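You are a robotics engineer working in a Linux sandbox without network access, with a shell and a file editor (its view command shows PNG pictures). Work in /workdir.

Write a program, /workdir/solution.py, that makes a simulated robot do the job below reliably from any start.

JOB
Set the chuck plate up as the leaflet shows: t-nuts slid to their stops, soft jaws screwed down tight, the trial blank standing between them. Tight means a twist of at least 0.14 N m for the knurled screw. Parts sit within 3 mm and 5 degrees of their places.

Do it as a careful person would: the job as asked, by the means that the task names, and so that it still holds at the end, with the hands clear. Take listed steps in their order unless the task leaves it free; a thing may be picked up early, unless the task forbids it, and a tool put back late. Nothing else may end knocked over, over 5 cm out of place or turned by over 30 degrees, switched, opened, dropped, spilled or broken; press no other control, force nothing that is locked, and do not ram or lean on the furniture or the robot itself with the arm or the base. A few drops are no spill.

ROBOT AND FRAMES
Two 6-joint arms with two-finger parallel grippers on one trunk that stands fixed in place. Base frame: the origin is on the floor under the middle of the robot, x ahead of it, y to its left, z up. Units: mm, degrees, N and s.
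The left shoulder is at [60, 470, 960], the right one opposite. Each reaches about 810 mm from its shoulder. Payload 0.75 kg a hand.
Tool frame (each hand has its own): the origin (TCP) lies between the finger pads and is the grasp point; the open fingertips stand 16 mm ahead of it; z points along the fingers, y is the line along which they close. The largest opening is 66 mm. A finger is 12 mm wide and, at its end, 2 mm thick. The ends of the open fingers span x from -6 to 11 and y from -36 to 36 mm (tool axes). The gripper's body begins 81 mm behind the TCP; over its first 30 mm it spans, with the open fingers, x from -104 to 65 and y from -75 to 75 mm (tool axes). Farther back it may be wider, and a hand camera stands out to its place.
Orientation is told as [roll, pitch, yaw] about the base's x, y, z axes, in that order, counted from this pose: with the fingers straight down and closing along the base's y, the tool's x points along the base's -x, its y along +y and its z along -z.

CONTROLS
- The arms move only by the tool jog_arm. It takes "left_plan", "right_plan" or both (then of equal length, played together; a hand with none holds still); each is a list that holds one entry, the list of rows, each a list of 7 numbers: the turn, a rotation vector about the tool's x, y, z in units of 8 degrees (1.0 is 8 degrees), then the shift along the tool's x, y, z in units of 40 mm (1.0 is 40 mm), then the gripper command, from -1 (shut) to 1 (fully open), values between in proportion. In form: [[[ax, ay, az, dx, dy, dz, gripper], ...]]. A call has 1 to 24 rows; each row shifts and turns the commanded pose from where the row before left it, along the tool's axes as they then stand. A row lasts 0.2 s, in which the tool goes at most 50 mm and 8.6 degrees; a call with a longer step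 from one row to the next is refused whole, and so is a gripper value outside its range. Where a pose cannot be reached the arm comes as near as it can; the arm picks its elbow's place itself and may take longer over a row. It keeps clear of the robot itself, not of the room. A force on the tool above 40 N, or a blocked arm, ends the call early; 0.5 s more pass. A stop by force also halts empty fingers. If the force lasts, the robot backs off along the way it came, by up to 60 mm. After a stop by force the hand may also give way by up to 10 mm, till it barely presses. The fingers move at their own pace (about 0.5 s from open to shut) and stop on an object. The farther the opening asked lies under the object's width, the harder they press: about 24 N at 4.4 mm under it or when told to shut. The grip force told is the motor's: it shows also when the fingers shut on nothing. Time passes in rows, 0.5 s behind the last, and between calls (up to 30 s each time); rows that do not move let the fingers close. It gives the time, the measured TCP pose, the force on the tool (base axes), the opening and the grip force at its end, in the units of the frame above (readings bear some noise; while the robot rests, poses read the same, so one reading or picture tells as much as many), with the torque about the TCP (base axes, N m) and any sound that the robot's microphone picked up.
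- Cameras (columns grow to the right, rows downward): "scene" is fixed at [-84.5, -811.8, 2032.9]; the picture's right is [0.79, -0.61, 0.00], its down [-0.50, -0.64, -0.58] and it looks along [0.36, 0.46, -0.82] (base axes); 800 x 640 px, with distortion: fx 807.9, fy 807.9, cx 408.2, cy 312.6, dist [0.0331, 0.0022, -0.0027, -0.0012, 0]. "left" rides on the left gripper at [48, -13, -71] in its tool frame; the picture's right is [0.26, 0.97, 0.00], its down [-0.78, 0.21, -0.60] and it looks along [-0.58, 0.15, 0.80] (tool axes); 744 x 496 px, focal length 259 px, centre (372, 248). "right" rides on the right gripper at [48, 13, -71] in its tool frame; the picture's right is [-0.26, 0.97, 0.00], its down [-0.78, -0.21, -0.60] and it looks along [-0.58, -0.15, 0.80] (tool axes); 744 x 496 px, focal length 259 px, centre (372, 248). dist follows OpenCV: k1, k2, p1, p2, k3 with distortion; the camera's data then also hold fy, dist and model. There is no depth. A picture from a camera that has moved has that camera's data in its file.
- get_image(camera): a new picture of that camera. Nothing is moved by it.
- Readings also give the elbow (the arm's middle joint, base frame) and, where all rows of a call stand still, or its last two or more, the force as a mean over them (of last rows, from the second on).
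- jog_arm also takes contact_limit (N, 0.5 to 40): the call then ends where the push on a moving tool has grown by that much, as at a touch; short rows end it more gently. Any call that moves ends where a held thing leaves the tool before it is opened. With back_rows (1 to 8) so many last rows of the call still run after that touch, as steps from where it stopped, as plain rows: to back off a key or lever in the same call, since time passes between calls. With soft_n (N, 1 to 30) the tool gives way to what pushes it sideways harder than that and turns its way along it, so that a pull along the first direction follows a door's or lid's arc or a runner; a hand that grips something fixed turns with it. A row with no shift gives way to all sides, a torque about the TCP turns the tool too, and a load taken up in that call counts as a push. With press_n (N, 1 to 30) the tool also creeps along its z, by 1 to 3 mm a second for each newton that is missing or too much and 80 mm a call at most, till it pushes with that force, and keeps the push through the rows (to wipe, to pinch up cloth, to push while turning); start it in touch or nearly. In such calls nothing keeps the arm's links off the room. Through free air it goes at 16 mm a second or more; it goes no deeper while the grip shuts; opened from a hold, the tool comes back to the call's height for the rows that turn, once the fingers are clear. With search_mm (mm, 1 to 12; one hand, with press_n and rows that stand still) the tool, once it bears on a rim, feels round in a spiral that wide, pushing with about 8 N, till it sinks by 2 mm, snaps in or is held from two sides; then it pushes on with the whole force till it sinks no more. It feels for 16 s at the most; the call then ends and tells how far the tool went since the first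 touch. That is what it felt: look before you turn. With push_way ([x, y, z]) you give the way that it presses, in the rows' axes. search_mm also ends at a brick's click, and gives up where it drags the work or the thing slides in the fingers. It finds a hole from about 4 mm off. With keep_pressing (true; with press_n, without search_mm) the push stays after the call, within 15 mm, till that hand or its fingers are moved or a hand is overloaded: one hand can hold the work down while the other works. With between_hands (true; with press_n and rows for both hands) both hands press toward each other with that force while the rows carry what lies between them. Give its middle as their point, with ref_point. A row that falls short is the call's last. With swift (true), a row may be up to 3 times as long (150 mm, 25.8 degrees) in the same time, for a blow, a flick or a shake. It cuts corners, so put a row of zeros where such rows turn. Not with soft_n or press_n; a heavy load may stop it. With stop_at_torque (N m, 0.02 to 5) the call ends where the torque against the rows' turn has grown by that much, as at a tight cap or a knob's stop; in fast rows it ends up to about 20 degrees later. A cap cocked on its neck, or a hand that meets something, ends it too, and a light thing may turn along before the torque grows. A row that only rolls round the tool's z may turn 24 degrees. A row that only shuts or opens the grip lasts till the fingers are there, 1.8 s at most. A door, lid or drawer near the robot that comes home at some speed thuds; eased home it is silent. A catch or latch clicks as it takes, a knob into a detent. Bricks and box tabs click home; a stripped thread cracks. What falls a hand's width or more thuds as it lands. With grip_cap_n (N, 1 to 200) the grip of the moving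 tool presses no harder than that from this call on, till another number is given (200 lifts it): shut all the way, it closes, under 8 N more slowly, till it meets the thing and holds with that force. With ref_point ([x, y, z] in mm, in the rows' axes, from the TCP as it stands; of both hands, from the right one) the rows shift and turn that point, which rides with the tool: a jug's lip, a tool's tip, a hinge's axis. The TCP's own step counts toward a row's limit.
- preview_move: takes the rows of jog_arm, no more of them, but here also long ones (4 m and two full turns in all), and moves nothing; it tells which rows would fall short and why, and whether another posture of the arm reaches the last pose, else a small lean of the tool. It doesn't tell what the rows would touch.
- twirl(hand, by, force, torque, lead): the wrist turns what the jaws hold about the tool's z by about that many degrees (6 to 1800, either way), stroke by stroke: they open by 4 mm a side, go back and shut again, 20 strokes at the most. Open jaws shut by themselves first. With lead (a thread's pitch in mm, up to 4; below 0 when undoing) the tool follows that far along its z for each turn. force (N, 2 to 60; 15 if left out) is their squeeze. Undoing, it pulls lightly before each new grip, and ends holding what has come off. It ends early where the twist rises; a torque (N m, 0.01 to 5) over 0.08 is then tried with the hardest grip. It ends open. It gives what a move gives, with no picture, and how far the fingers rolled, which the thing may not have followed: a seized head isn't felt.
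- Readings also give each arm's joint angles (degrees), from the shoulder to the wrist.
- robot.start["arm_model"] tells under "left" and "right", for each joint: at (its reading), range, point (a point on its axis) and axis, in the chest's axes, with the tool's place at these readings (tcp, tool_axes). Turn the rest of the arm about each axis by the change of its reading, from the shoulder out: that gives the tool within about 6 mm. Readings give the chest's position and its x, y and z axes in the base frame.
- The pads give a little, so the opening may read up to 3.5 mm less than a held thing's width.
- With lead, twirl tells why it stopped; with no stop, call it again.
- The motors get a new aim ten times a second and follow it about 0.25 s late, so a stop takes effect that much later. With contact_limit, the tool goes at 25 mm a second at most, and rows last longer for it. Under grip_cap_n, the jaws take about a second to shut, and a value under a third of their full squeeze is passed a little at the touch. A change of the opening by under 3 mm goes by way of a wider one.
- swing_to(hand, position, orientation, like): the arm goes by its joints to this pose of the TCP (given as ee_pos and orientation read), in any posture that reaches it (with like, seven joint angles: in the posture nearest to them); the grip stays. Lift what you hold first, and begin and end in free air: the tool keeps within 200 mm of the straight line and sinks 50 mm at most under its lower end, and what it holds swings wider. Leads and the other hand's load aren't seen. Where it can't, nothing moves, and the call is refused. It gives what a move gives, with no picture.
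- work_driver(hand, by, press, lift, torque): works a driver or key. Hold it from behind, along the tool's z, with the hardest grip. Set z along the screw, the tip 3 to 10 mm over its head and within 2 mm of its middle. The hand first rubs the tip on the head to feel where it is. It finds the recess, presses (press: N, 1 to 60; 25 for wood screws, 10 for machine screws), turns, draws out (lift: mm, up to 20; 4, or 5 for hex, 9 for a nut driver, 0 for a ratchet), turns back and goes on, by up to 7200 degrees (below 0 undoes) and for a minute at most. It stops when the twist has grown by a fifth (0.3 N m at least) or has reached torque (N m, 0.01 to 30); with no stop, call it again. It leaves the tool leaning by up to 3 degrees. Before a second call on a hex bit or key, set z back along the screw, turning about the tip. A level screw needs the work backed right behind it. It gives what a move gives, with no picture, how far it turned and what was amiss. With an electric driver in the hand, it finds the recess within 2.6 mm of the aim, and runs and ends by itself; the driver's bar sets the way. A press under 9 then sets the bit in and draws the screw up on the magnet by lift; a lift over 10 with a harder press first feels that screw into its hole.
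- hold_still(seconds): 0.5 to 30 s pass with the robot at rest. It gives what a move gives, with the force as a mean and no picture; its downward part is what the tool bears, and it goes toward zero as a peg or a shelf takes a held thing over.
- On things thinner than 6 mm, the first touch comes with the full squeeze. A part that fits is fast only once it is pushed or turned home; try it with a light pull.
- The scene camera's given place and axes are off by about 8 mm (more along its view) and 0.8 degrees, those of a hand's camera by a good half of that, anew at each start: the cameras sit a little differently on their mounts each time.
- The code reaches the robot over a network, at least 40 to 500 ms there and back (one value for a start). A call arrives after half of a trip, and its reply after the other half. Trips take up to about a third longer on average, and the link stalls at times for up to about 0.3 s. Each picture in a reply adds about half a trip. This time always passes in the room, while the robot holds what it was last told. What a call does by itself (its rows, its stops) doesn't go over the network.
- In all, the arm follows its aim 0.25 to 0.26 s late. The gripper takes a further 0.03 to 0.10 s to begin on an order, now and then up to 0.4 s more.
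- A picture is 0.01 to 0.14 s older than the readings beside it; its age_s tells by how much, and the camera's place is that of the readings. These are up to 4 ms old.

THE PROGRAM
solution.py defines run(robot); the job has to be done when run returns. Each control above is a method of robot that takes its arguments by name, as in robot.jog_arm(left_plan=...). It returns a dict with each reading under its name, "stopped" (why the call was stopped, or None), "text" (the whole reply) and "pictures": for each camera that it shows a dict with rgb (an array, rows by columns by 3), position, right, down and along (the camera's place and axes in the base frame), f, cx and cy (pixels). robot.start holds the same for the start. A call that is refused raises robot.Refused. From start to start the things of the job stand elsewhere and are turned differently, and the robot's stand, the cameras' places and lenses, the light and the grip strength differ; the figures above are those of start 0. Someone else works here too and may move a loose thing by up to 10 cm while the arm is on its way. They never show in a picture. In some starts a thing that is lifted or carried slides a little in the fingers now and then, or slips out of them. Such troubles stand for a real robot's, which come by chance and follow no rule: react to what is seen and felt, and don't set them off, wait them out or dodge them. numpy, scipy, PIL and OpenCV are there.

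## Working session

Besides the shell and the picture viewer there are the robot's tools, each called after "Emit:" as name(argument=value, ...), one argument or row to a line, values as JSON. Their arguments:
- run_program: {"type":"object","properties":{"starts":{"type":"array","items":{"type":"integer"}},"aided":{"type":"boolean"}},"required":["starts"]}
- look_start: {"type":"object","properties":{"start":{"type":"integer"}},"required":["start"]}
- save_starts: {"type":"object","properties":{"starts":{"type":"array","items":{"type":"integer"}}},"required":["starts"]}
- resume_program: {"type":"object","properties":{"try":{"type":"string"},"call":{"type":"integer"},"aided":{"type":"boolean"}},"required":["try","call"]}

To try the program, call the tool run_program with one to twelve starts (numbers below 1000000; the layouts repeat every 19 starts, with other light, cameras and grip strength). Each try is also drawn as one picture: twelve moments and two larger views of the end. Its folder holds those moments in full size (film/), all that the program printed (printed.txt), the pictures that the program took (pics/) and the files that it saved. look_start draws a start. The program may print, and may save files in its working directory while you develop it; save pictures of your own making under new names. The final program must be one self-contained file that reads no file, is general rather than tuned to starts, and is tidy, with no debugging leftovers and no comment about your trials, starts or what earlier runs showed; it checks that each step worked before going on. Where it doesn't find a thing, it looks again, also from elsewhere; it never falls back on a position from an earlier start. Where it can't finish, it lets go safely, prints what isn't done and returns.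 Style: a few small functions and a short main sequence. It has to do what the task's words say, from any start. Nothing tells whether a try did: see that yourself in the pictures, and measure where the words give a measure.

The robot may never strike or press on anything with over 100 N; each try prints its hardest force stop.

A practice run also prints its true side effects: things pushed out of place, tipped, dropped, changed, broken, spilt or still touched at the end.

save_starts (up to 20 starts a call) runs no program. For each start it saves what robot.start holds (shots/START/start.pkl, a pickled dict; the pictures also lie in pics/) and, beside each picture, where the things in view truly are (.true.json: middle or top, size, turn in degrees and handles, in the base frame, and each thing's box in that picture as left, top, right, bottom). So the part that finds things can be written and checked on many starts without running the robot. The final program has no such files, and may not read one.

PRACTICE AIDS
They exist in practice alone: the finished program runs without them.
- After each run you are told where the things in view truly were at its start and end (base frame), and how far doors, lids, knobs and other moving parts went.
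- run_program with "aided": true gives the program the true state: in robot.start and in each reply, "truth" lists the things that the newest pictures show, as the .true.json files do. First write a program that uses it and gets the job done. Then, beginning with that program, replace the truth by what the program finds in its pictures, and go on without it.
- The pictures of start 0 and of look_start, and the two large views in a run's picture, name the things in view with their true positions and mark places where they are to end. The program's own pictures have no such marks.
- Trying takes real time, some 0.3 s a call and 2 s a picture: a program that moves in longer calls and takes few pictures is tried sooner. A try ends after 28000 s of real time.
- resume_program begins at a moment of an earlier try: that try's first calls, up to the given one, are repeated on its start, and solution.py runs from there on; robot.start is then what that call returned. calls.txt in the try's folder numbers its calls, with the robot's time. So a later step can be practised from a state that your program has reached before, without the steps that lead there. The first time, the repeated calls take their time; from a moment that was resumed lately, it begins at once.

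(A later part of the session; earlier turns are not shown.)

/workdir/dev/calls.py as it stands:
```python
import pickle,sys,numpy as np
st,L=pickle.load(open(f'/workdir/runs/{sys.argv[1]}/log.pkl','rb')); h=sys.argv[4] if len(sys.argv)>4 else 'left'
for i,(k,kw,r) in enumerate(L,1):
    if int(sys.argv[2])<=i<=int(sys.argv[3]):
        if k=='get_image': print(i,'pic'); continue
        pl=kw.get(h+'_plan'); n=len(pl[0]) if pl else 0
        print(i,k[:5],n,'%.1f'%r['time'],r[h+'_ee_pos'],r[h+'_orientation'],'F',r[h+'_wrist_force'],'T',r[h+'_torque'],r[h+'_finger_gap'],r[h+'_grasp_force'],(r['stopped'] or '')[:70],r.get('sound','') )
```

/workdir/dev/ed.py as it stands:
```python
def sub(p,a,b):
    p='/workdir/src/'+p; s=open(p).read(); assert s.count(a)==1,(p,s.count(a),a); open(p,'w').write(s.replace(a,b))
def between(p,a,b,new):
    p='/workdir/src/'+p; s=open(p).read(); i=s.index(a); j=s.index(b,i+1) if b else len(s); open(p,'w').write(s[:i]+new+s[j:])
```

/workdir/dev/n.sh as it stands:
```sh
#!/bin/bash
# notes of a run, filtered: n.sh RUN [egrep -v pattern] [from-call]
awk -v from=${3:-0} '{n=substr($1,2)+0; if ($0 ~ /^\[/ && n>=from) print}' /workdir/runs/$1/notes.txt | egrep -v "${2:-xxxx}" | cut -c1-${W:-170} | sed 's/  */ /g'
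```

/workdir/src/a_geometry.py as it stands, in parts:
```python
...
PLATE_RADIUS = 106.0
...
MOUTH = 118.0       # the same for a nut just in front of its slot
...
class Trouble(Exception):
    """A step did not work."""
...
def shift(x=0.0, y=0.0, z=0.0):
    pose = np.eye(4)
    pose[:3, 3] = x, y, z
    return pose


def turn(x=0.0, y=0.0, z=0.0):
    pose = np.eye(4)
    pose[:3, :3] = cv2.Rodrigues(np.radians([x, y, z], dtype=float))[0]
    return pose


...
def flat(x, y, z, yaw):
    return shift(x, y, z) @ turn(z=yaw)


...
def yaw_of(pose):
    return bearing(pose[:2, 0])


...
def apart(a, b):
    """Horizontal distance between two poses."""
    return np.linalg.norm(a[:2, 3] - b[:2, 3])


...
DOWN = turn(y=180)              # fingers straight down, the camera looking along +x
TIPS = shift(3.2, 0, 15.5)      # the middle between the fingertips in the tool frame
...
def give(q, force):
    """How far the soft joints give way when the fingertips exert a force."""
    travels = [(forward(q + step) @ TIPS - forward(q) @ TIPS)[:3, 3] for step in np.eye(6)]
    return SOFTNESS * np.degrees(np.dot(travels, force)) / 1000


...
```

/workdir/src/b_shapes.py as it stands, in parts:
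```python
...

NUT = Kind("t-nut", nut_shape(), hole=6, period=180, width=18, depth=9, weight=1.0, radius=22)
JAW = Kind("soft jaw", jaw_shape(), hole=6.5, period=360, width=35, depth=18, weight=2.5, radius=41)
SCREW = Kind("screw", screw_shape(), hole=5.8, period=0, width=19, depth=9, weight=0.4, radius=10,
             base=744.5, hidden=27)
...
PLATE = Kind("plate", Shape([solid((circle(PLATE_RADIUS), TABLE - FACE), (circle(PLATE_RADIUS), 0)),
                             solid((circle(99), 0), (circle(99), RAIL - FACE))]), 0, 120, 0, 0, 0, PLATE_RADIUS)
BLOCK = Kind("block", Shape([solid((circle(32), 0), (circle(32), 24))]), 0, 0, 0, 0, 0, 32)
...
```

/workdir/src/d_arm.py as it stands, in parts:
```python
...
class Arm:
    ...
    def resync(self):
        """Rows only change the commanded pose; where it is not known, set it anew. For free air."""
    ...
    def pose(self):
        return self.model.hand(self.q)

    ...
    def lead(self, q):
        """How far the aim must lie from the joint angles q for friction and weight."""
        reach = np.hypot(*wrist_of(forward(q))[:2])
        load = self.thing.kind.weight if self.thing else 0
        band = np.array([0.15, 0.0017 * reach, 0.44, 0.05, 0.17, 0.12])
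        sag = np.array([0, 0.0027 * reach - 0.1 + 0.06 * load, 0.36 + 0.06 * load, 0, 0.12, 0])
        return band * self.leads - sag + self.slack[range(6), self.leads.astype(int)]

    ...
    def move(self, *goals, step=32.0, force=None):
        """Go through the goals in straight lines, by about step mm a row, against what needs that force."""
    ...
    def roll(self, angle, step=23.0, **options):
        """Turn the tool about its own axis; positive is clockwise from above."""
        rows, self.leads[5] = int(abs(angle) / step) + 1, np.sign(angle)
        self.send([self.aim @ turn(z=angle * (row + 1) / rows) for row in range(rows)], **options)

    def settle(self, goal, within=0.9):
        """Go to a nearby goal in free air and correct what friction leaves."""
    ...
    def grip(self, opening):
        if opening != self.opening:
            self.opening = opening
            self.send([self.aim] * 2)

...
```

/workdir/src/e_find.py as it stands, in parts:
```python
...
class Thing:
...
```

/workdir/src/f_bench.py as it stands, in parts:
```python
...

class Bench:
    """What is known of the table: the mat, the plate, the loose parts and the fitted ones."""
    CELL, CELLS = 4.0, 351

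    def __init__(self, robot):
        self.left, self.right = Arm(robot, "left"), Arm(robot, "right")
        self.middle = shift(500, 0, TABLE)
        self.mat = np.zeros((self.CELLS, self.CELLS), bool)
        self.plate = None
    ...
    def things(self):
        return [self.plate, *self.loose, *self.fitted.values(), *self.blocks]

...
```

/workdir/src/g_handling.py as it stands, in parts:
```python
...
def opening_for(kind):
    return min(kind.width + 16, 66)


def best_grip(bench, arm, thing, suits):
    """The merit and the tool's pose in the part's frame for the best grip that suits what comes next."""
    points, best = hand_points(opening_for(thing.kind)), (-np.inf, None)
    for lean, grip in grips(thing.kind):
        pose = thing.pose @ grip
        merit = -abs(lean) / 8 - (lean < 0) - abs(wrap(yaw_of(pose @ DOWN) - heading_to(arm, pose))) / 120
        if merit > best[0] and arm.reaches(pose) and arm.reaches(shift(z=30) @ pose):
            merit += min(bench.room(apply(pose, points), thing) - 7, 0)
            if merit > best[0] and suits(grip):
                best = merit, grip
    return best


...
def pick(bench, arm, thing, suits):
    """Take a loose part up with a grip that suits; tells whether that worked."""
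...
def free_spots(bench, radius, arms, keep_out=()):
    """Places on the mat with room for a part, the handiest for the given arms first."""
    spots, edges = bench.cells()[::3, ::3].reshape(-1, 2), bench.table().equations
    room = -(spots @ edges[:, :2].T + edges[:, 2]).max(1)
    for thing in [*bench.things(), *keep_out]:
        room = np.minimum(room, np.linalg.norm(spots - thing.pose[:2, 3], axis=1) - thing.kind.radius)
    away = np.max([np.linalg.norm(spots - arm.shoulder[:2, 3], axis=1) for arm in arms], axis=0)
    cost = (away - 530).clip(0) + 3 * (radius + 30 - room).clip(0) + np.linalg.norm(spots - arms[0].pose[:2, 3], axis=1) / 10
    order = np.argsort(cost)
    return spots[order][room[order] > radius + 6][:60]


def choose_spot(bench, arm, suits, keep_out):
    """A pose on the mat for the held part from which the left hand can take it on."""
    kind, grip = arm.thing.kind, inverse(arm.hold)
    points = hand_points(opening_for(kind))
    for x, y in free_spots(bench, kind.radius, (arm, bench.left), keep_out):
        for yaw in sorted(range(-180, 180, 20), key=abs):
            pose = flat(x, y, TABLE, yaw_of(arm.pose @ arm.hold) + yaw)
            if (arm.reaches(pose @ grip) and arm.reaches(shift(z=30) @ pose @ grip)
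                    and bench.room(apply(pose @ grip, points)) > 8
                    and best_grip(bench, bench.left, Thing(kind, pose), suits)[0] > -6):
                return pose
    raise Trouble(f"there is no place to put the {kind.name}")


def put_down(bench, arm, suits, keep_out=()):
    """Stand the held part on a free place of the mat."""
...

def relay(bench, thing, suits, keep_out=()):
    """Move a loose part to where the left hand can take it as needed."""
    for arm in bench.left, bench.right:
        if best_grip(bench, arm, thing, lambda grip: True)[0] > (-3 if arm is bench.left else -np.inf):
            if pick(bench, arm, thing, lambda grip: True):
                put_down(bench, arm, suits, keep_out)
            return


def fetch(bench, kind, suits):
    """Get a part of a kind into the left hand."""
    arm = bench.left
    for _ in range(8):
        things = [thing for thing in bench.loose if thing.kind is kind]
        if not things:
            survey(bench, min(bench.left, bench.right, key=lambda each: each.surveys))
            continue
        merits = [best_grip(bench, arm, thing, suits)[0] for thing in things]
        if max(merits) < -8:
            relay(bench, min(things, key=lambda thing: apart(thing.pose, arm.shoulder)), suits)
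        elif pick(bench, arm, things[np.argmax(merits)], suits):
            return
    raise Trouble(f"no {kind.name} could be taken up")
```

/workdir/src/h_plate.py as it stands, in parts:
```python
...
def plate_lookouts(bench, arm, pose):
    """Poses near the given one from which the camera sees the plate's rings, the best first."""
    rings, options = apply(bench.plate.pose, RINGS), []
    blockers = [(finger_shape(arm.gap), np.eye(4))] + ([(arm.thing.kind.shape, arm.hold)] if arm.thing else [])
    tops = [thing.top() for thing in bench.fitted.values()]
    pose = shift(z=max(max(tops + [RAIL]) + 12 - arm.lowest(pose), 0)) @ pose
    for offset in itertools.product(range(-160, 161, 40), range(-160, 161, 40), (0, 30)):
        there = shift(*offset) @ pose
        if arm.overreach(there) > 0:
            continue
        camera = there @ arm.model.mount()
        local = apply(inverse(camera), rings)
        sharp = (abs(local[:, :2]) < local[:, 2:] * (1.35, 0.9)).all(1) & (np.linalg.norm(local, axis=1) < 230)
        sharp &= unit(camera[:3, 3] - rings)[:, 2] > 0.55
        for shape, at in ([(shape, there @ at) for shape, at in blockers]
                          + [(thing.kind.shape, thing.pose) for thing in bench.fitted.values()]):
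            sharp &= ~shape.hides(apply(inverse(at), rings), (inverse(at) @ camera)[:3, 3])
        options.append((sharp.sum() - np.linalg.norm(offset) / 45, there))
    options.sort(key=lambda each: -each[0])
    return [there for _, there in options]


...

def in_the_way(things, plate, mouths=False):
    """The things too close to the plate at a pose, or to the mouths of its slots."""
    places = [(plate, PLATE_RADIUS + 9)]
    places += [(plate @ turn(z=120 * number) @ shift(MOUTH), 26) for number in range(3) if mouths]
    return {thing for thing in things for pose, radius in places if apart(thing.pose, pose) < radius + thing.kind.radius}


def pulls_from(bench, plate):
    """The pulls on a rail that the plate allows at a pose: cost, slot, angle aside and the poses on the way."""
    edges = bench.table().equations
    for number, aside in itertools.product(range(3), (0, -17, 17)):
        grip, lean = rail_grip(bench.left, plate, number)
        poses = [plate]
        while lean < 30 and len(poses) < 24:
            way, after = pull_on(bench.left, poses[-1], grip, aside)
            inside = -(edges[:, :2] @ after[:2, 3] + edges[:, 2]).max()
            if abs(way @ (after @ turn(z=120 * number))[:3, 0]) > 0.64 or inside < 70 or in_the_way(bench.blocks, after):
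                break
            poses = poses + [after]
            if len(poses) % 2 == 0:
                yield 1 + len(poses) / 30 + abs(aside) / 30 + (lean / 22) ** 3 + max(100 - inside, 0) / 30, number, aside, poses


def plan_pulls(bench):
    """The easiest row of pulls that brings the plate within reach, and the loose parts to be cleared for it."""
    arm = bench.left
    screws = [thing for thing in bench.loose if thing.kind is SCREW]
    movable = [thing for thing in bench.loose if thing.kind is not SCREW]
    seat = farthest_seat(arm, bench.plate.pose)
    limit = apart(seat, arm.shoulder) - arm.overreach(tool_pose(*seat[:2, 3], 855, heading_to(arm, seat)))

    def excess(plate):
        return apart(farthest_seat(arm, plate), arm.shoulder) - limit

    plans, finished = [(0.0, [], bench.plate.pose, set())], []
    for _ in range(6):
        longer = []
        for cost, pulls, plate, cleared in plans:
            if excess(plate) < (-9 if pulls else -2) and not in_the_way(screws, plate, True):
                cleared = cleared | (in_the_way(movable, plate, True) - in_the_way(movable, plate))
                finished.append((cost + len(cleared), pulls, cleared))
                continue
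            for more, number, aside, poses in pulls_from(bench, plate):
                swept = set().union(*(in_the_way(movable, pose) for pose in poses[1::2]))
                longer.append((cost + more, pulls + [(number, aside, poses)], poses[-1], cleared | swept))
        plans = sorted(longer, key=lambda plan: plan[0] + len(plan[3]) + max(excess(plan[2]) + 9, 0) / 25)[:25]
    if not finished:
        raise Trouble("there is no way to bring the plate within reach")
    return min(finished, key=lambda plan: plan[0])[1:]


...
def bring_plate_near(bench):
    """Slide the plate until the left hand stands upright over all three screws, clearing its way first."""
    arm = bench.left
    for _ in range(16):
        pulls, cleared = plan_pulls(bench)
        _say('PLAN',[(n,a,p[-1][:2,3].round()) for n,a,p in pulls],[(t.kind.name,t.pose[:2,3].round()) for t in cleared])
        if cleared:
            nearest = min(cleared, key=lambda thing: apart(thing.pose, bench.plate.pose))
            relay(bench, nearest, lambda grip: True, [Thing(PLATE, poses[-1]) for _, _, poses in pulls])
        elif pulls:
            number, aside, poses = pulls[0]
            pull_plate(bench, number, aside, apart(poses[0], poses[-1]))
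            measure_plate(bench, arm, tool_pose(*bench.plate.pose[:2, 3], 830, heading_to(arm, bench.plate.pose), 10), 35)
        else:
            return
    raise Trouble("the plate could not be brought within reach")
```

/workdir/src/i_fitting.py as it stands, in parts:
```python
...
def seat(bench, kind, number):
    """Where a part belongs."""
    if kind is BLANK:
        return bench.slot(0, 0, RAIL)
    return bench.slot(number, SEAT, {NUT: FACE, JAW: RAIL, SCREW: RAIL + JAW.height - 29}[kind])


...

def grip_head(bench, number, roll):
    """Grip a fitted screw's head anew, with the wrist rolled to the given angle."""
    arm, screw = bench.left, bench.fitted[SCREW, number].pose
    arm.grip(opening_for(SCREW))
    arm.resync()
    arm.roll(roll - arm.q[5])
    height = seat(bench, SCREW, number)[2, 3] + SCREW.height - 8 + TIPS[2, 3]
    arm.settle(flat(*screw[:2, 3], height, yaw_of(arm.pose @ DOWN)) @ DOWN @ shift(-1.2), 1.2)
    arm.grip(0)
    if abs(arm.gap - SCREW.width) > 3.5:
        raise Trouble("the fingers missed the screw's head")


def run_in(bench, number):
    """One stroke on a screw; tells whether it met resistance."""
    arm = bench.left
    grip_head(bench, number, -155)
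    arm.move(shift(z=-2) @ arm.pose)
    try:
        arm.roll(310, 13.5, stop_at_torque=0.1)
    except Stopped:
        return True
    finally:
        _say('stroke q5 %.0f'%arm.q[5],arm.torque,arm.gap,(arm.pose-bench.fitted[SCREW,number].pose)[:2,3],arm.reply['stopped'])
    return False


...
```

View /workdir/v/m.jpg

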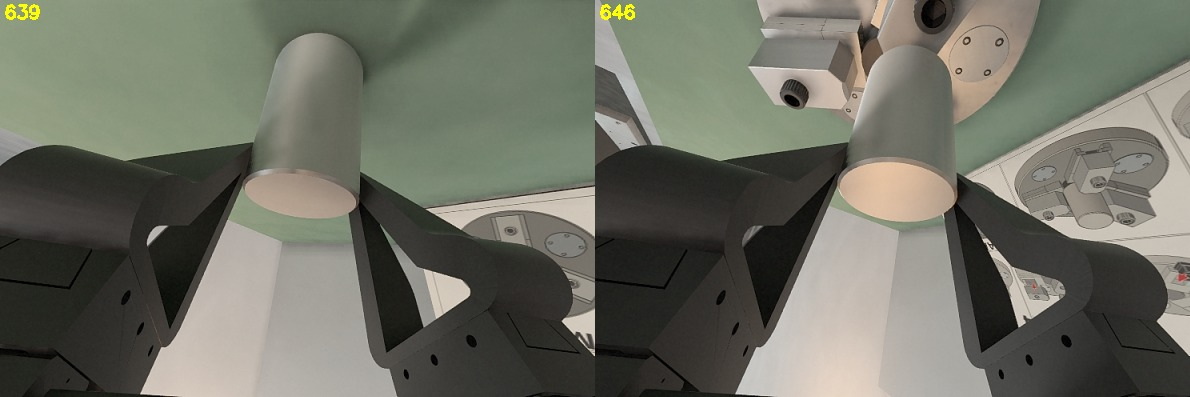

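```bash
cd /workdir/dev && python3 - <<'E'
from ed import *
sub('d_arm.py','''        load = self.thing.kind.weight if self.thing else 0
        band = np.array([0.15, 0.0017 * reach, 0.44, 0.05, 0.17, 0.12])
        sag = np.array([0, 0.0027 * reach - 0.1 + 0.06 * load, 0.36 + 0.06 * load, 0, 0.12, 0])
''','''        load = give(q, (0, 0, -self.thing.kind.weight)) if self.thing else np.zeros(6)
        band = np.array([0.15, 0.0017 * reach, 0.44, 0.05, 0.17, 0.12]) + 0.4 * abs(load)
        sag = np.array([0, 0.0027 * reach - 0.1, 0.36, 0, 0.12, 0]) + load
''')
sub('b_shapes.py','weight=1.0','weight=1.3')
sub('b_shapes.py','weight=2.5','weight=1.9')
sub('g_handling.py','merit = -abs(lean) / 8 - (lean < 0)','merit = -abs(lean) * (2 + thing.kind.weight) / 24 - (lean < 0)')
between('g_handling.py','def relay(','def fetch(','''def relay(bench, thing, suits, keep_out=()):
    """Move a loose part to where the left hand can take it as needed."""
    arm = max(bench.left, bench.right,
              key=lambda each: best_grip(bench, each, thing, lambda grip: True)[0] + each.side / 2)
    if pick(bench, arm, thing, lambda grip: True):
        put_down(bench, arm, suits, keep_out)


''')
sub('g_handling.py','if max(merits) < -8:','if max(merits) < -6:')
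sub('g_handling.py','suits)[0] > -6):','suits)[0] > -4.5):')
sub('g_handling.py','for thing in [*bench.things(), *keep_out]:','for thing in [*bench.things(), *mouths(bench.plate.pose), *keep_out]:')
sub('f_bench.py','''class Bench:''','''def mouths(plate):
    """The room that the nuts need in front of the slots of the plate at a pose."""
    return [Thing(BLOCK, plate @ turn(z=120 * number) @ shift(MOUTH - 6)) for number in range(3)]


class Bench:''')
between('h_plate.py','def in_the_way(','def pulls_from','''def in_the_way(things, plate):
    """The things too close to the plate at a pose."""
    return {thing for thing in things if apart(thing.pose, plate) < PLATE_RADIUS + 9 + thing.kind.radius}


def in_front(things, plate):
    """The things too close to the mouths of its slots."""
    return {thing for thing in things for mouth in mouths(plate)
            if apart(thing.pose, mouth.pose) < mouth.kind.radius + thing.kind.radius}


''')
sub('h_plate.py','not in_the_way(screws, plate, True):','not in_front(screws, plate):')
sub('h_plate.py','cleared | (in_the_way(movable, plate, True) - in_the_way(movable, plate))','cleared | in_front(movable, plate)')
sub('h_plate.py','''            relay(bench, nearest, lambda grip: True, [Thing(PLATE, poses[-1]) for _, _, poses in pulls])''','''            way = [Thing(PLATE, pose) for _, _, poses in pulls for pose in poses]
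            relay(bench, nearest, lambda grip: True, way + (mouths(way[-1].pose) if way else []))''')
sub('h_plate.py','''        options.append((sharp.sum() - np.linalg.norm(offset) / 45, there))''','''        over_work = arm.thing is not None and apart(there, bench.plate.pose) < PLATE_RADIUS + 10
        options.append((sharp.sum() - np.linalg.norm(offset) / 45 - over_work, there))''')
between('i_fitting.py','def grip_head(','def run_in(','''def grip_head(bench, number, roll):
    """Grip a fitted screw's head anew, with the wrist rolled to the given angle."""
    arm, screw = bench.left, bench.fitted[SCREW, number].pose

    def at_head(lift):
        height = seat(bench, SCREW, number)[2, 3] + SCREW.height - 6.5 + TIPS[2, 3] + lift
        return flat(*screw[:2, 3], height, yaw_of(arm.pose @ DOWN)) @ DOWN @ shift(-1.2)
    arm.grip(opening_for(SCREW))
    arm.resync()
    arm.move(at_head(7), step=8)
    arm.roll(roll - arm.q[5])
    arm.settle(at_head(0), 1.2)
    arm.grip(0)
    if abs(arm.gap - SCREW.width) > 3.5:
        raise Trouble("the fingers missed the screw's head")


''')
sub('i_fitting.py','''    arm.move(shift(z=-2) @ arm.pose)
''','''    arm.move(shift(z=-1) @ arm.pose)
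''')
sub('i_fitting.py',"(arm.pose-bench.fitted[SCREW,number].pose)[:2,3],","(arm.pose@TIPS-bench.fitted[SCREW,number].pose)[:3,3]-(0,0,29),")
E
./mk.sh
```

```text
(no output)
```

Emit:
run_program(
  starts=[0,4,8,3,16,41],
  aided=true,
)

```text
start 0: the program ran to its end; ended at 1366 s after 831 calls; force stops 0; side effects: none; picture: runs/019_start0/film.png
truly, at the start (base frame, mm): bare chuck plate middle [555.0, 20.0, 761.0], turned 180.0 degrees; t-nut middle [430.0, 416.0, 754.0], turned -29.0 degrees; soft jaw middle [491.0, -179.0, 757.0], turned 159.0 degrees; t-nut middle [429.0, 338.0, 754.0], turned -36.0 degrees; soft jaw middle [576.0, -259.0, 757.0], turned -142.0 degrees; t-nut middle [420.0, 166.0, 754.0], turned -92.0 degrees; soft jaw middle [475.0, -273.0, 757.0], turned -161.0 degrees; trial blank middle [586.0, -147.0, 777.0], turned 58.0 degrees; knurled screw middle [563.0, 333.0, 765.0], turned -124.0 degrees; knurled screw middle [535.0, 291.0, 765.0], turned -124.0 degrees; knurled screw middle [508.0, 249.0, 765.0], turned -124.0 degrees; screw holder middle [535.0, 291.0, 751.0], turned -124.0 degrees
truly, at the end (base frame, mm): bare chuck plate middle [420.0, 124.0, 761.0], turned -168.0 degrees; soft jaw middle [460.0, 78.0, 799.0], turned -48.0 degrees; soft jaw middle [360.0, 112.0, 799.0], turned -169.0 degrees; soft jaw middle [439.0, 182.0, 799.0], turned 71.0 degrees; trial blank middle [419.0, 125.0, 819.0], turned 69.0 degrees; knurled screw middle [463.0, 75.0, 807.0], turned 172.0 degrees; knurled screw middle [355.0, 111.0, 807.0], turned -174.0 degrees; knurled screw middle [440.0, 187.0, 807.0], turned -138.0 degrees; screw holder middle [535.0, 291.0, 751.0], turned -124.0 degrees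; green sensor lead middle [483.0, 655.0, 743.0]; green plug middle [621.0, 631.0, 746.0], turned -90.0 degrees

start 4: the program ran to its end; ended at 1141 s after 797 calls; force stops 0; side effects: none; picture: runs/019_start4/film.png
truly, at the start (base frame, mm): bare chuck plate middle [492.0, -9.0, 761.0], turned -59.0 degrees; t-nut middle [422.0, 395.0, 754.0], turned 28.0 degrees; soft jaw middle [496.0, -245.0, 757.0], turned 13.0 degrees; t-nut middle [429.0, 322.0, 754.0], turned -5.0 degrees; soft jaw middle [333.0, -244.0, 757.0], turned -178.0 degrees; t-nut middle [357.0, 239.0, 754.0], turned -84.0 degrees; soft jaw middle [342.0, -312.0, 757.0], turned -168.0 degrees; trial blank middle [604.0, -257.0, 777.0], turned -19.0 degrees; knurled screw middle [596.0, 281.0, 765.0], turned -117.0 degrees; knurled screw middle [574.0, 237.0, 765.0], turned -117.0 degrees; knurled screw middle [551.0, 192.0, 765.0], turned -117.0 degrees; screw holder middle [574.0, 237.0, 751.0], turned -117.0 degrees
truly, at the end (base frame, mm): bare chuck plate middle [414.0, 102.0, 761.0], turned -73.0 degrees; soft jaw middle [355.0, 116.0, 799.0], turned 166.0 degrees; soft jaw middle [432.0, 43.0, 799.0], turned -74.0 degrees; soft jaw middle [456.0, 146.0, 799.0], turned 46.0 degrees; trial blank middle [415.0, 102.0, 819.0], turned -4.0 degrees; knurled screw middle [460.0, 150.0, 807.0], turned -158.0 degrees; knurled screw middle [350.0, 117.0, 807.0], turned -160.0 degrees; knurled screw middle [433.0, 38.0, 807.0], turned -143.0 degrees; green sensor lead middle [433.0, 655.0, 743.0]; screw holder middle [574.0, 237.0, 751.0], turned -117.0 degrees; green plug middle [571.0, 631.0, 746.0], turned -90.0 degrees

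start 8: the program ran to its end; ended at 975 s after 624 calls; force stops 0; side effects: none; picture: runs/019_start8/film.png
truly, at the start (base frame, mm): bare chuck plate middle [555.0, 70.0, 761.0], turned 180.0 degrees; t-nut middle [400.0, 438.0, 754.0], turned -2.0 degrees; soft jaw middle [414.0, -99.0, 757.0], turned -156.0 degrees; t-nut middle [414.0, 348.0, 754.0], turned 2.0 degrees; soft jaw middle [569.0, -268.0, 757.0], turned -159.0 degrees; t-nut middle [521.0, 336.0, 754.0], turned -52.0 degrees; soft jaw middle [396.0, -207.0, 757.0], turned 174.0 degrees; trial blank middle [583.0, -96.0, 777.0], turned 6.0 degrees; knurled screw middle [651.0, 359.0, 765.0], turned -119.0 degrees; knurled screw middle [627.0, 315.0, 765.0], turned -119.0 degrees; knurled screw middle [602.0, 272.0, 765.0], turned -119.0 degrees; screw holder middle [627.0, 315.0, 751.0], turned -119.0 degrees
truly, at the end (base frame, mm): bare chuck plate middle [460.0, 162.0, 761.0], turned -177.0 degrees; soft jaw middle [492.0, 110.0, 799.0], turned -57.0 degrees; soft jaw middle [400.0, 159.0, 799.0], turned -177.0 degrees; soft jaw middle [488.0, 216.0, 799.0], turned 63.0 degrees; trial blank middle [583.0, -96.0, 777.0], turned 6.0 degrees; knurled screw middle [651.0, 359.0, 765.0], turned -119.0 degrees; knurled screw middle [495.0, 106.0, 807.0], turned -160.0 degrees; knurled screw middle [490.0, 220.0, 807.0], turned -158.0 degrees; screw holder middle [627.0, 315.0, 751.0], turned -119.0 degrees; leaflet middle [829.0, -28.0, 873.0], turned -92.0 degrees
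Traceback (most recent call last):
  File "solution.py", line 1568, in run
    try: _run(_R)
         ~~~~^^^^
  File "solution.py", line 1538, in run
    fit(bench, kind, number)
    ~~~^^^^^^^^^^^^^^^^^^^^^
  File "solution.py", line 1505, in fit
    fetch(bench, kind, lambda grip: best_turn(bench, kind, number, grip) is not None)
    ~~~~~^^^^^^^^^^^^^^^^^^^^^^^^^^^^^^^^^^^^^^^^^^^^^^^^^^^^^^^^^^^^^^^^^^^^^^^^^^^^
  File "solution.py", line 1138, in fetch
    raise Trouble(f"no {kind.name} could be taken up")
<run_path>.Trouble: no screw could be taken up

start 3: the program ran to its end; ended at 940 s after 651 calls; force stops 0; side effects: none; picture: runs/019_start3/film.png
truly, at the start (base frame, mm): bare chuck plate middle [447.0, 160.0, 761.0], turned -17.0 degrees; t-nut middle [341.0, 447.0, 754.0], turned -48.0 degrees; soft jaw middle [395.0, -26.0, 757.0], turned 157.0 degrees; t-nut middle [346.0, 385.0, 754.0], turned -30.0 degrees; soft jaw middle [401.0, -152.0, 757.0], turned -154.0 degrees; t-nut middle [406.0, 391.0, 754.0], turned -9.0 degrees; soft jaw middle [337.0, -276.0, 757.0], turned 145.0 degrees; trial blank middle [506.0, -34.0, 777.0], turned 77.0 degrees; knurled screw middle [491.0, 450.0, 765.0], turned -90.0 degrees; knurled screw middle [491.0, 400.0, 765.0], turned -90.0 degrees; knurled screw middle [492.0, 350.0, 765.0], turned -90.0 degrees; screw holder middle [491.0, 400.0, 751.0], turned -90.0 degrees; leaflet middle [753.0, 219.0, 873.0], turned -76.0 degrees
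truly, at the end (base frame, mm): bare chuck plate middle [447.0, 160.0, 761.0], turned -17.0 degrees; soft jaw middle [505.0, 143.0, 799.0], turned -17.0 degrees; soft jaw middle [433.0, 219.0, 799.0], turned 103.0 degrees; soft jaw middle [402.0, 119.0, 799.0], turned -137.0 degrees; trial blank middle [447.0, 160.0, 819.0], turned 85.0 degrees; knurled screw middle [432.0, 225.0, 807.0], turned -134.0 degrees; knurled screw middle [399.0, 116.0, 807.0], turned -137.0 degrees; knurled screw middle [510.0, 142.0, 807.0], turned -120.0 degrees; screw holder middle [491.0, 400.0, 751.0], turned -90.0 degrees; green sensor lead middle [383.0, 755.0, 743.0]; green plug middle [521.0, 731.0, 746.0], turned -90.0 degrees

start 16: the program ran to its end; ended at 582 s after 297 calls; force stops 0; side effects: none; picture: runs/019_start16/film.png
truly, at the start (base frame, mm): bare chuck plate middle [441.0, 106.0, 761.0], turned -104.0 degrees; t-nut middle [403.0, 509.0, 754.0], turned 2.0 degrees; soft jaw middle [442.0, -87.0, 757.0], turned -18.0 degrees; t-nut middle [334.0, 438.0, 754.0], turned 26.0 degrees; soft jaw middle [303.0, -179.0, 757.0], turned -173.0 degrees; t-nut middle [342.0, 282.0, 754.0], turned 19.0 degrees; soft jaw middle [314.0, -276.0, 757.0], turned 157.0 degrees; trial blank middle [558.0, -138.0, 777.0], turned 104.0 degrees; knurled screw middle [426.0, 384.0, 765.0], turned -84.0 degrees; knurled screw middle [431.0, 334.0, 765.0], turned -84.0 degrees; knurled screw middle [436.0, 284.0, 765.0], turned -84.0 degrees; screw holder middle [431.0, 334.0, 751.0], turned -84.0 degrees
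truly, at the end (base frame, mm): bare chuck plate middle [441.0, 106.0, 761.0], turned -104.0 degrees; t-nut middle [611.0, 181.0, 751.0], turned -104.0 degrees; soft jaw middle [442.0, -87.0, 757.0], turned -18.0 degrees; t-nut middle [504.0, 124.0, 780.0], turned 16.0 degrees; soft jaw middle [303.0, -179.0, 757.0], turned -173.0 degrees; t-nut middle [394.0, 152.0, 780.0], turned -44.0 degrees; soft jaw middle [314.0, -276.0, 757.0], turned 157.0 degrees; trial blank middle [558.0, -138.0, 777.0], turned 104.0 degrees; knurled screw middle [426.0, 384.0, 765.0], turned -84.0 degrees; knurled screw middle [431.0, 334.0, 765.0], turned -84.0 degrees; knurled screw middle [436.0, 284.0, 765.0], turned -84.0 degrees; screw holder middle [431.0, 334.0, 751.0], turned -84.0 degrees
Traceback (most recent call last):
  File "solution.py", line 1568, in run
    try: _run(_R)
         ~~~~^^^^
  File "solution.py", line 1538, in run
    fit(bench, kind, number)
    ~~~^^^^^^^^^^^^^^^^^^^^^
  File "solution.py", line 1505, in fit
    fetch(bench, kind, lambda grip: best_turn(bench, kind, number, grip) is not None)
    ~~~~~^^^^^^^^^^^^^^^^^^^^^^^^^^^^^^^^^^^^^^^^^^^^^^^^^^^^^^^^^^^^^^^^^^^^^^^^^^^^
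  File "solution.py", line 1138, in fetch
    raise Trouble(f"no {kind.name} could be taken up")
<run_path>.Trouble: no t-nut could be taken up

start 41: the program ran to its end; ended at 641 s after 427 calls; force stops 0; side effects: none; picture: runs/019_start41/film.png
truly, at the start (base frame, mm): bare chuck plate middle [447.0, 160.0, 761.0], turned -17.0 degrees; t-nut middle [341.0, 447.0, 754.0], turned -48.0 degrees; soft jaw middle [395.0, -26.0, 757.0], turned 157.0 degrees; t-nut middle [347.0, 385.0, 754.0], turned -30.0 degrees; soft jaw middle [401.0, -152.0, 757.0], turned -154.0 degrees; t-nut middle [406.0, 391.0, 754.0], turned -9.0 degrees; soft jaw middle [337.0, -277.0, 757.0], turned 145.0 degrees; trial blank middle [506.0, -34.0, 777.0], turned 77.0 degrees; knurled screw middle [491.0, 450.0, 765.0], turned -90.0 degrees; knurled screw middle [491.0, 400.0, 765.0], turned -90.0 degrees; knurled screw middle [492.0, 350.0, 765.0], turned -90.0 degrees; screw holder middle [491.0, 400.0, 751.0], turned -90.0 degrees; leaflet middle [753.0, 219.0, 873.0], turned -76.0 degrees
truly, at the end (base frame, mm): bare chuck plate middle [447.0, 160.0, 761.0], turned -17.0 degrees; soft jaw middle [505.0, 142.0, 799.0], turned -17.0 degrees; soft jaw middle [433.0, 218.0, 799.0], turned 103.0 degrees; soft jaw middle [404.0, 118.0, 799.0], turned -137.0 degrees; trial blank middle [506.0, -34.0, 777.0], turned 77.0 degrees; knurled screw middle [491.0, 450.0, 765.0], turned -90.0 degrees; knurled screw middle [491.0, 400.0, 765.0], turned -90.0 degrees; knurled screw middle [510.0, 141.0, 807.0], turned -104.0 degrees; leaflet middle [753.0, 219.0, 873.0], turned -76.0 degrees; screw holder middle [491.0, 400.0, 751.0], turned -90.0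 degrees
, number)
    ~~~^^^^^^^^^^^^^^^^^^^^^
  File "solution.py", line 1525, in fit
    _say('TIGHT',tighten(bench, number))
                 ~~~~~~~^^^^^^^^^^^^^^^
  File "solution.py", line 1478, in tighten
    arm.move(arm.pose)
    ~~~~~~~~^^^^^^^^^^
  File "solution.py", line 548, in move
    self.send(aims)
    ~~~~~~~~~^^^^^^
  File "solution.py", line 526, in send
    raise Stopped(f"the {self.name} arm: {reply['stopped'] or 'the part left the fingers'}")
<run_path>.Stopped: the left arm: stopped in row 6 (left hand): the held thing left the tool; the commanded pose is now the measured one
```

```bash
cd /workdir/dev; for s in 0 4 8 3 16 41; do echo == $s; egrep 'STOP|DROP|NOT IN|TIGHT|\[\(.t-nut|\[\(.soft|\[\(.knur|INSPECT' ../runs/019_start$s/notes.txt | egrep -v 'PLAN|wring' | cut -c1-150 | sed 's/  */ /g' | awk '!/INSPECT/ || ($NF<0.72)'; done; W=200 ./n.sh 019_start41 'hold|track|found|at grip|gripped|gap' 385 | head -40;  python3 calls.py 019_start41 418 428;  W=200 ./n.sh 019_start8 'hold|track|at grip|gripped|gap' 572 | head
```

```text
== 0
[559 916s] TIGHT True
[668 1093s] TIGHT True
[769 1262s] TIGHT True
[810 1331s] STOP the left arm: stopped in row 5 (left hand): the arm was blocked; the commanded pose is now the measured one
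[813 1337s] STOP the left arm: stopped in row 5 (left hand): the arm was blocked; the commanded pose is now the measured one
== 4
[306 430s] INSPECT soft jaw [-0.76 1. -0.26 0.41 0.29 -0.14] 0.67
[531 755s] TIGHT True
[635 904s] TIGHT True
[739 1050s] TIGHT True
[796 1137s] INSPECT blank [-0.07 0.13 -0.03 -0.26 0.3 0.08] 0.64
== 8
[282 447s] INSPECT soft jaw [ 0.11 -0.92 0.19 0.18 -0.15 0.15] 0.71
[506 793s] TIGHT True
[619 968s] TIGHT True
== 3
[187 271s] INSPECT soft jaw [ 0.18 0.44 -0.08 0.11 0.1 0.31] 0.71
[394 565s] TIGHT True
[499 715s] TIGHT True
[601 862s] TIGHT True
[650 937s] INSPECT blank [-0.88 -0.08 -0.77 -0.14 0.7 -0.19] 0.69
== 16
[99 202s] NOT IN
[104 211s] STOP the left arm: the part left the fingers
[104 211s] DROPPED t-nut [530.6 144.66 798.59]
[110 218s] [('t-nut', [611.0, 181.0, 751.0], 103), ('t-nut', [334.0, 438.0, 754.0], 0), ('t-nut', [342.0, 282.0, 754.0], 0)]
== 41
 _say('TIGHT',tighten(bench, number))
[398 605s] wring [0.02, 0.01, 0.04, 0.08, 0.06, 0.07, 0.18, 0.11, 0.17, 0.13, 0.13, 0.14, 0.11, 0.12] [-1.83 -0.02 1.78] [([510.0, 141.0, 807.0], -111.0)]
[414 623s] wring [0.11, 0.15, 0.15, 0.06, 0.2, 0.09, 0.15, 0.11, 0.15] [-1.31 -0.79 0.7 ] [([510.0, 141.0, 807.0], -112.0)]
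[424 635s] stroke q5 -152 -0.04 17.3 [ 0.96 -2.07 4.26] stopped in row 2 (left hand): the torque grew by the amount asked; the commanded pose is now the measured one
[426 639s] nudge 1.3344148596125258 [ 21.4 -14. -12. ]
418 jog_a 3 628.7 [509.0, 139.3, 835.8] [-1.8, -0.6, 117.2] F [1.2, -0.6, 0.6] T [0.02, 0.04, 0.03] 35.4 0.0  
419 jog_a 2 629.8 [508.3, 141.0, 836.6] [-1.5, -0.8, 116.6] F [3.6, -3.7, -1.2] T [0.05, -0.01, 0.0] 35.4 0.1  
420 jog_a 2 630.9 [511.2, 139.4, 839.7] [-1.8, 0.2, 116.9] F [-1.1, 2.1, 0.1] T [0.03, 0.09, -0.01] 35.4 0.1  
421 jog_a 2 631.9 [510.3, 140.2, 836.7] [-1.6, -0.2, 116.9] F [-1.0, 0.5, 1.8] T [0.0, 0.04, 0.0] 35.4 0.0  
422 jog_a 2 633.2 [509.8, 140.0, 836.6] [-1.8, -0.4, 116.9] F [-2.6, 3.1, 0.6] T [-0.13, 0.18, 0.0] 17.0 26.3  
423 jog_a 2 634.2 [509.9, 140.0, 836.5] [-1.9, -0.2, 117.0] F [0.6, -1.1, 11.1] T [0.0, 0.21, 0.0] 17.0 25.6  
424 jog_a 23 635.2 [509.6, 140.1, 835.8] [-2.0, -0.4, 114.6] F [-1.1, -0.4, 1.0] T [0.05, -0.08, -0.04] 17.3 25.9 stopped in row 2 (left hand): the torque grew by the amount asked; the 
425 jog_a 6 636.5 [509.4, 139.9, 835.8] [-1.9, 0.4, 137.8] F [0.3, 0.0, 0.6] T [0.08, -0.03, -0.02] 17.3 26.3  
426 jog_a 8 638.8 [509.3, 144.4, 836.1] [-1.5, 0.2, 91.8] F [21.4, -14.0, -12.0] T [-0.01, -0.04, 0.05] 17.3 26.8  
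427 jog_a 7 640.5 [508.9, 141.8, 846.6] [-1.0, 0.9, 60.9] F [2.9, -2.2, 0.1] T [0.01, 0.04, 0.02] 0.0 19.3 stopped in row 6 (left hand): the held thing left the tool; the comman 
[578 913s] stroke q5 155 0.01 17.1 [3.44 1.39 2.88] None
[585 928s] stroke q5 57 -0.04 17.1 [0.44 5.45 4.76] stopped in row 17 (left hand): the torque grew by the amount asked; the commanded pose is now the measured one
[587 932s] nudge 1.1927916000590055 [ 0.2 6.9 -7.4]
[608 955s] wring [0.07, 0.05, 0.04, 0.01, 0.08, 0.04, 0.09, 0.18, 0.18, 0.22, 0.1, 0.29, 0.17] [-0.44 -0.81 -0.59] [([490.0, 220.0, 807.0], -157.0)]
[619 968s] wring [0.26, 0.16, 0.27, 0.2, 0.23] [ 0.36 -0.18 -0.9 ] [([490.0, 220.0, 807.0], -158.0)]
[619 968s] TIGHT True
[623 973s] INSPECT screw [ 0.88 -0.36 -0.52 0.14 0.39 -0.01] 0.95
```

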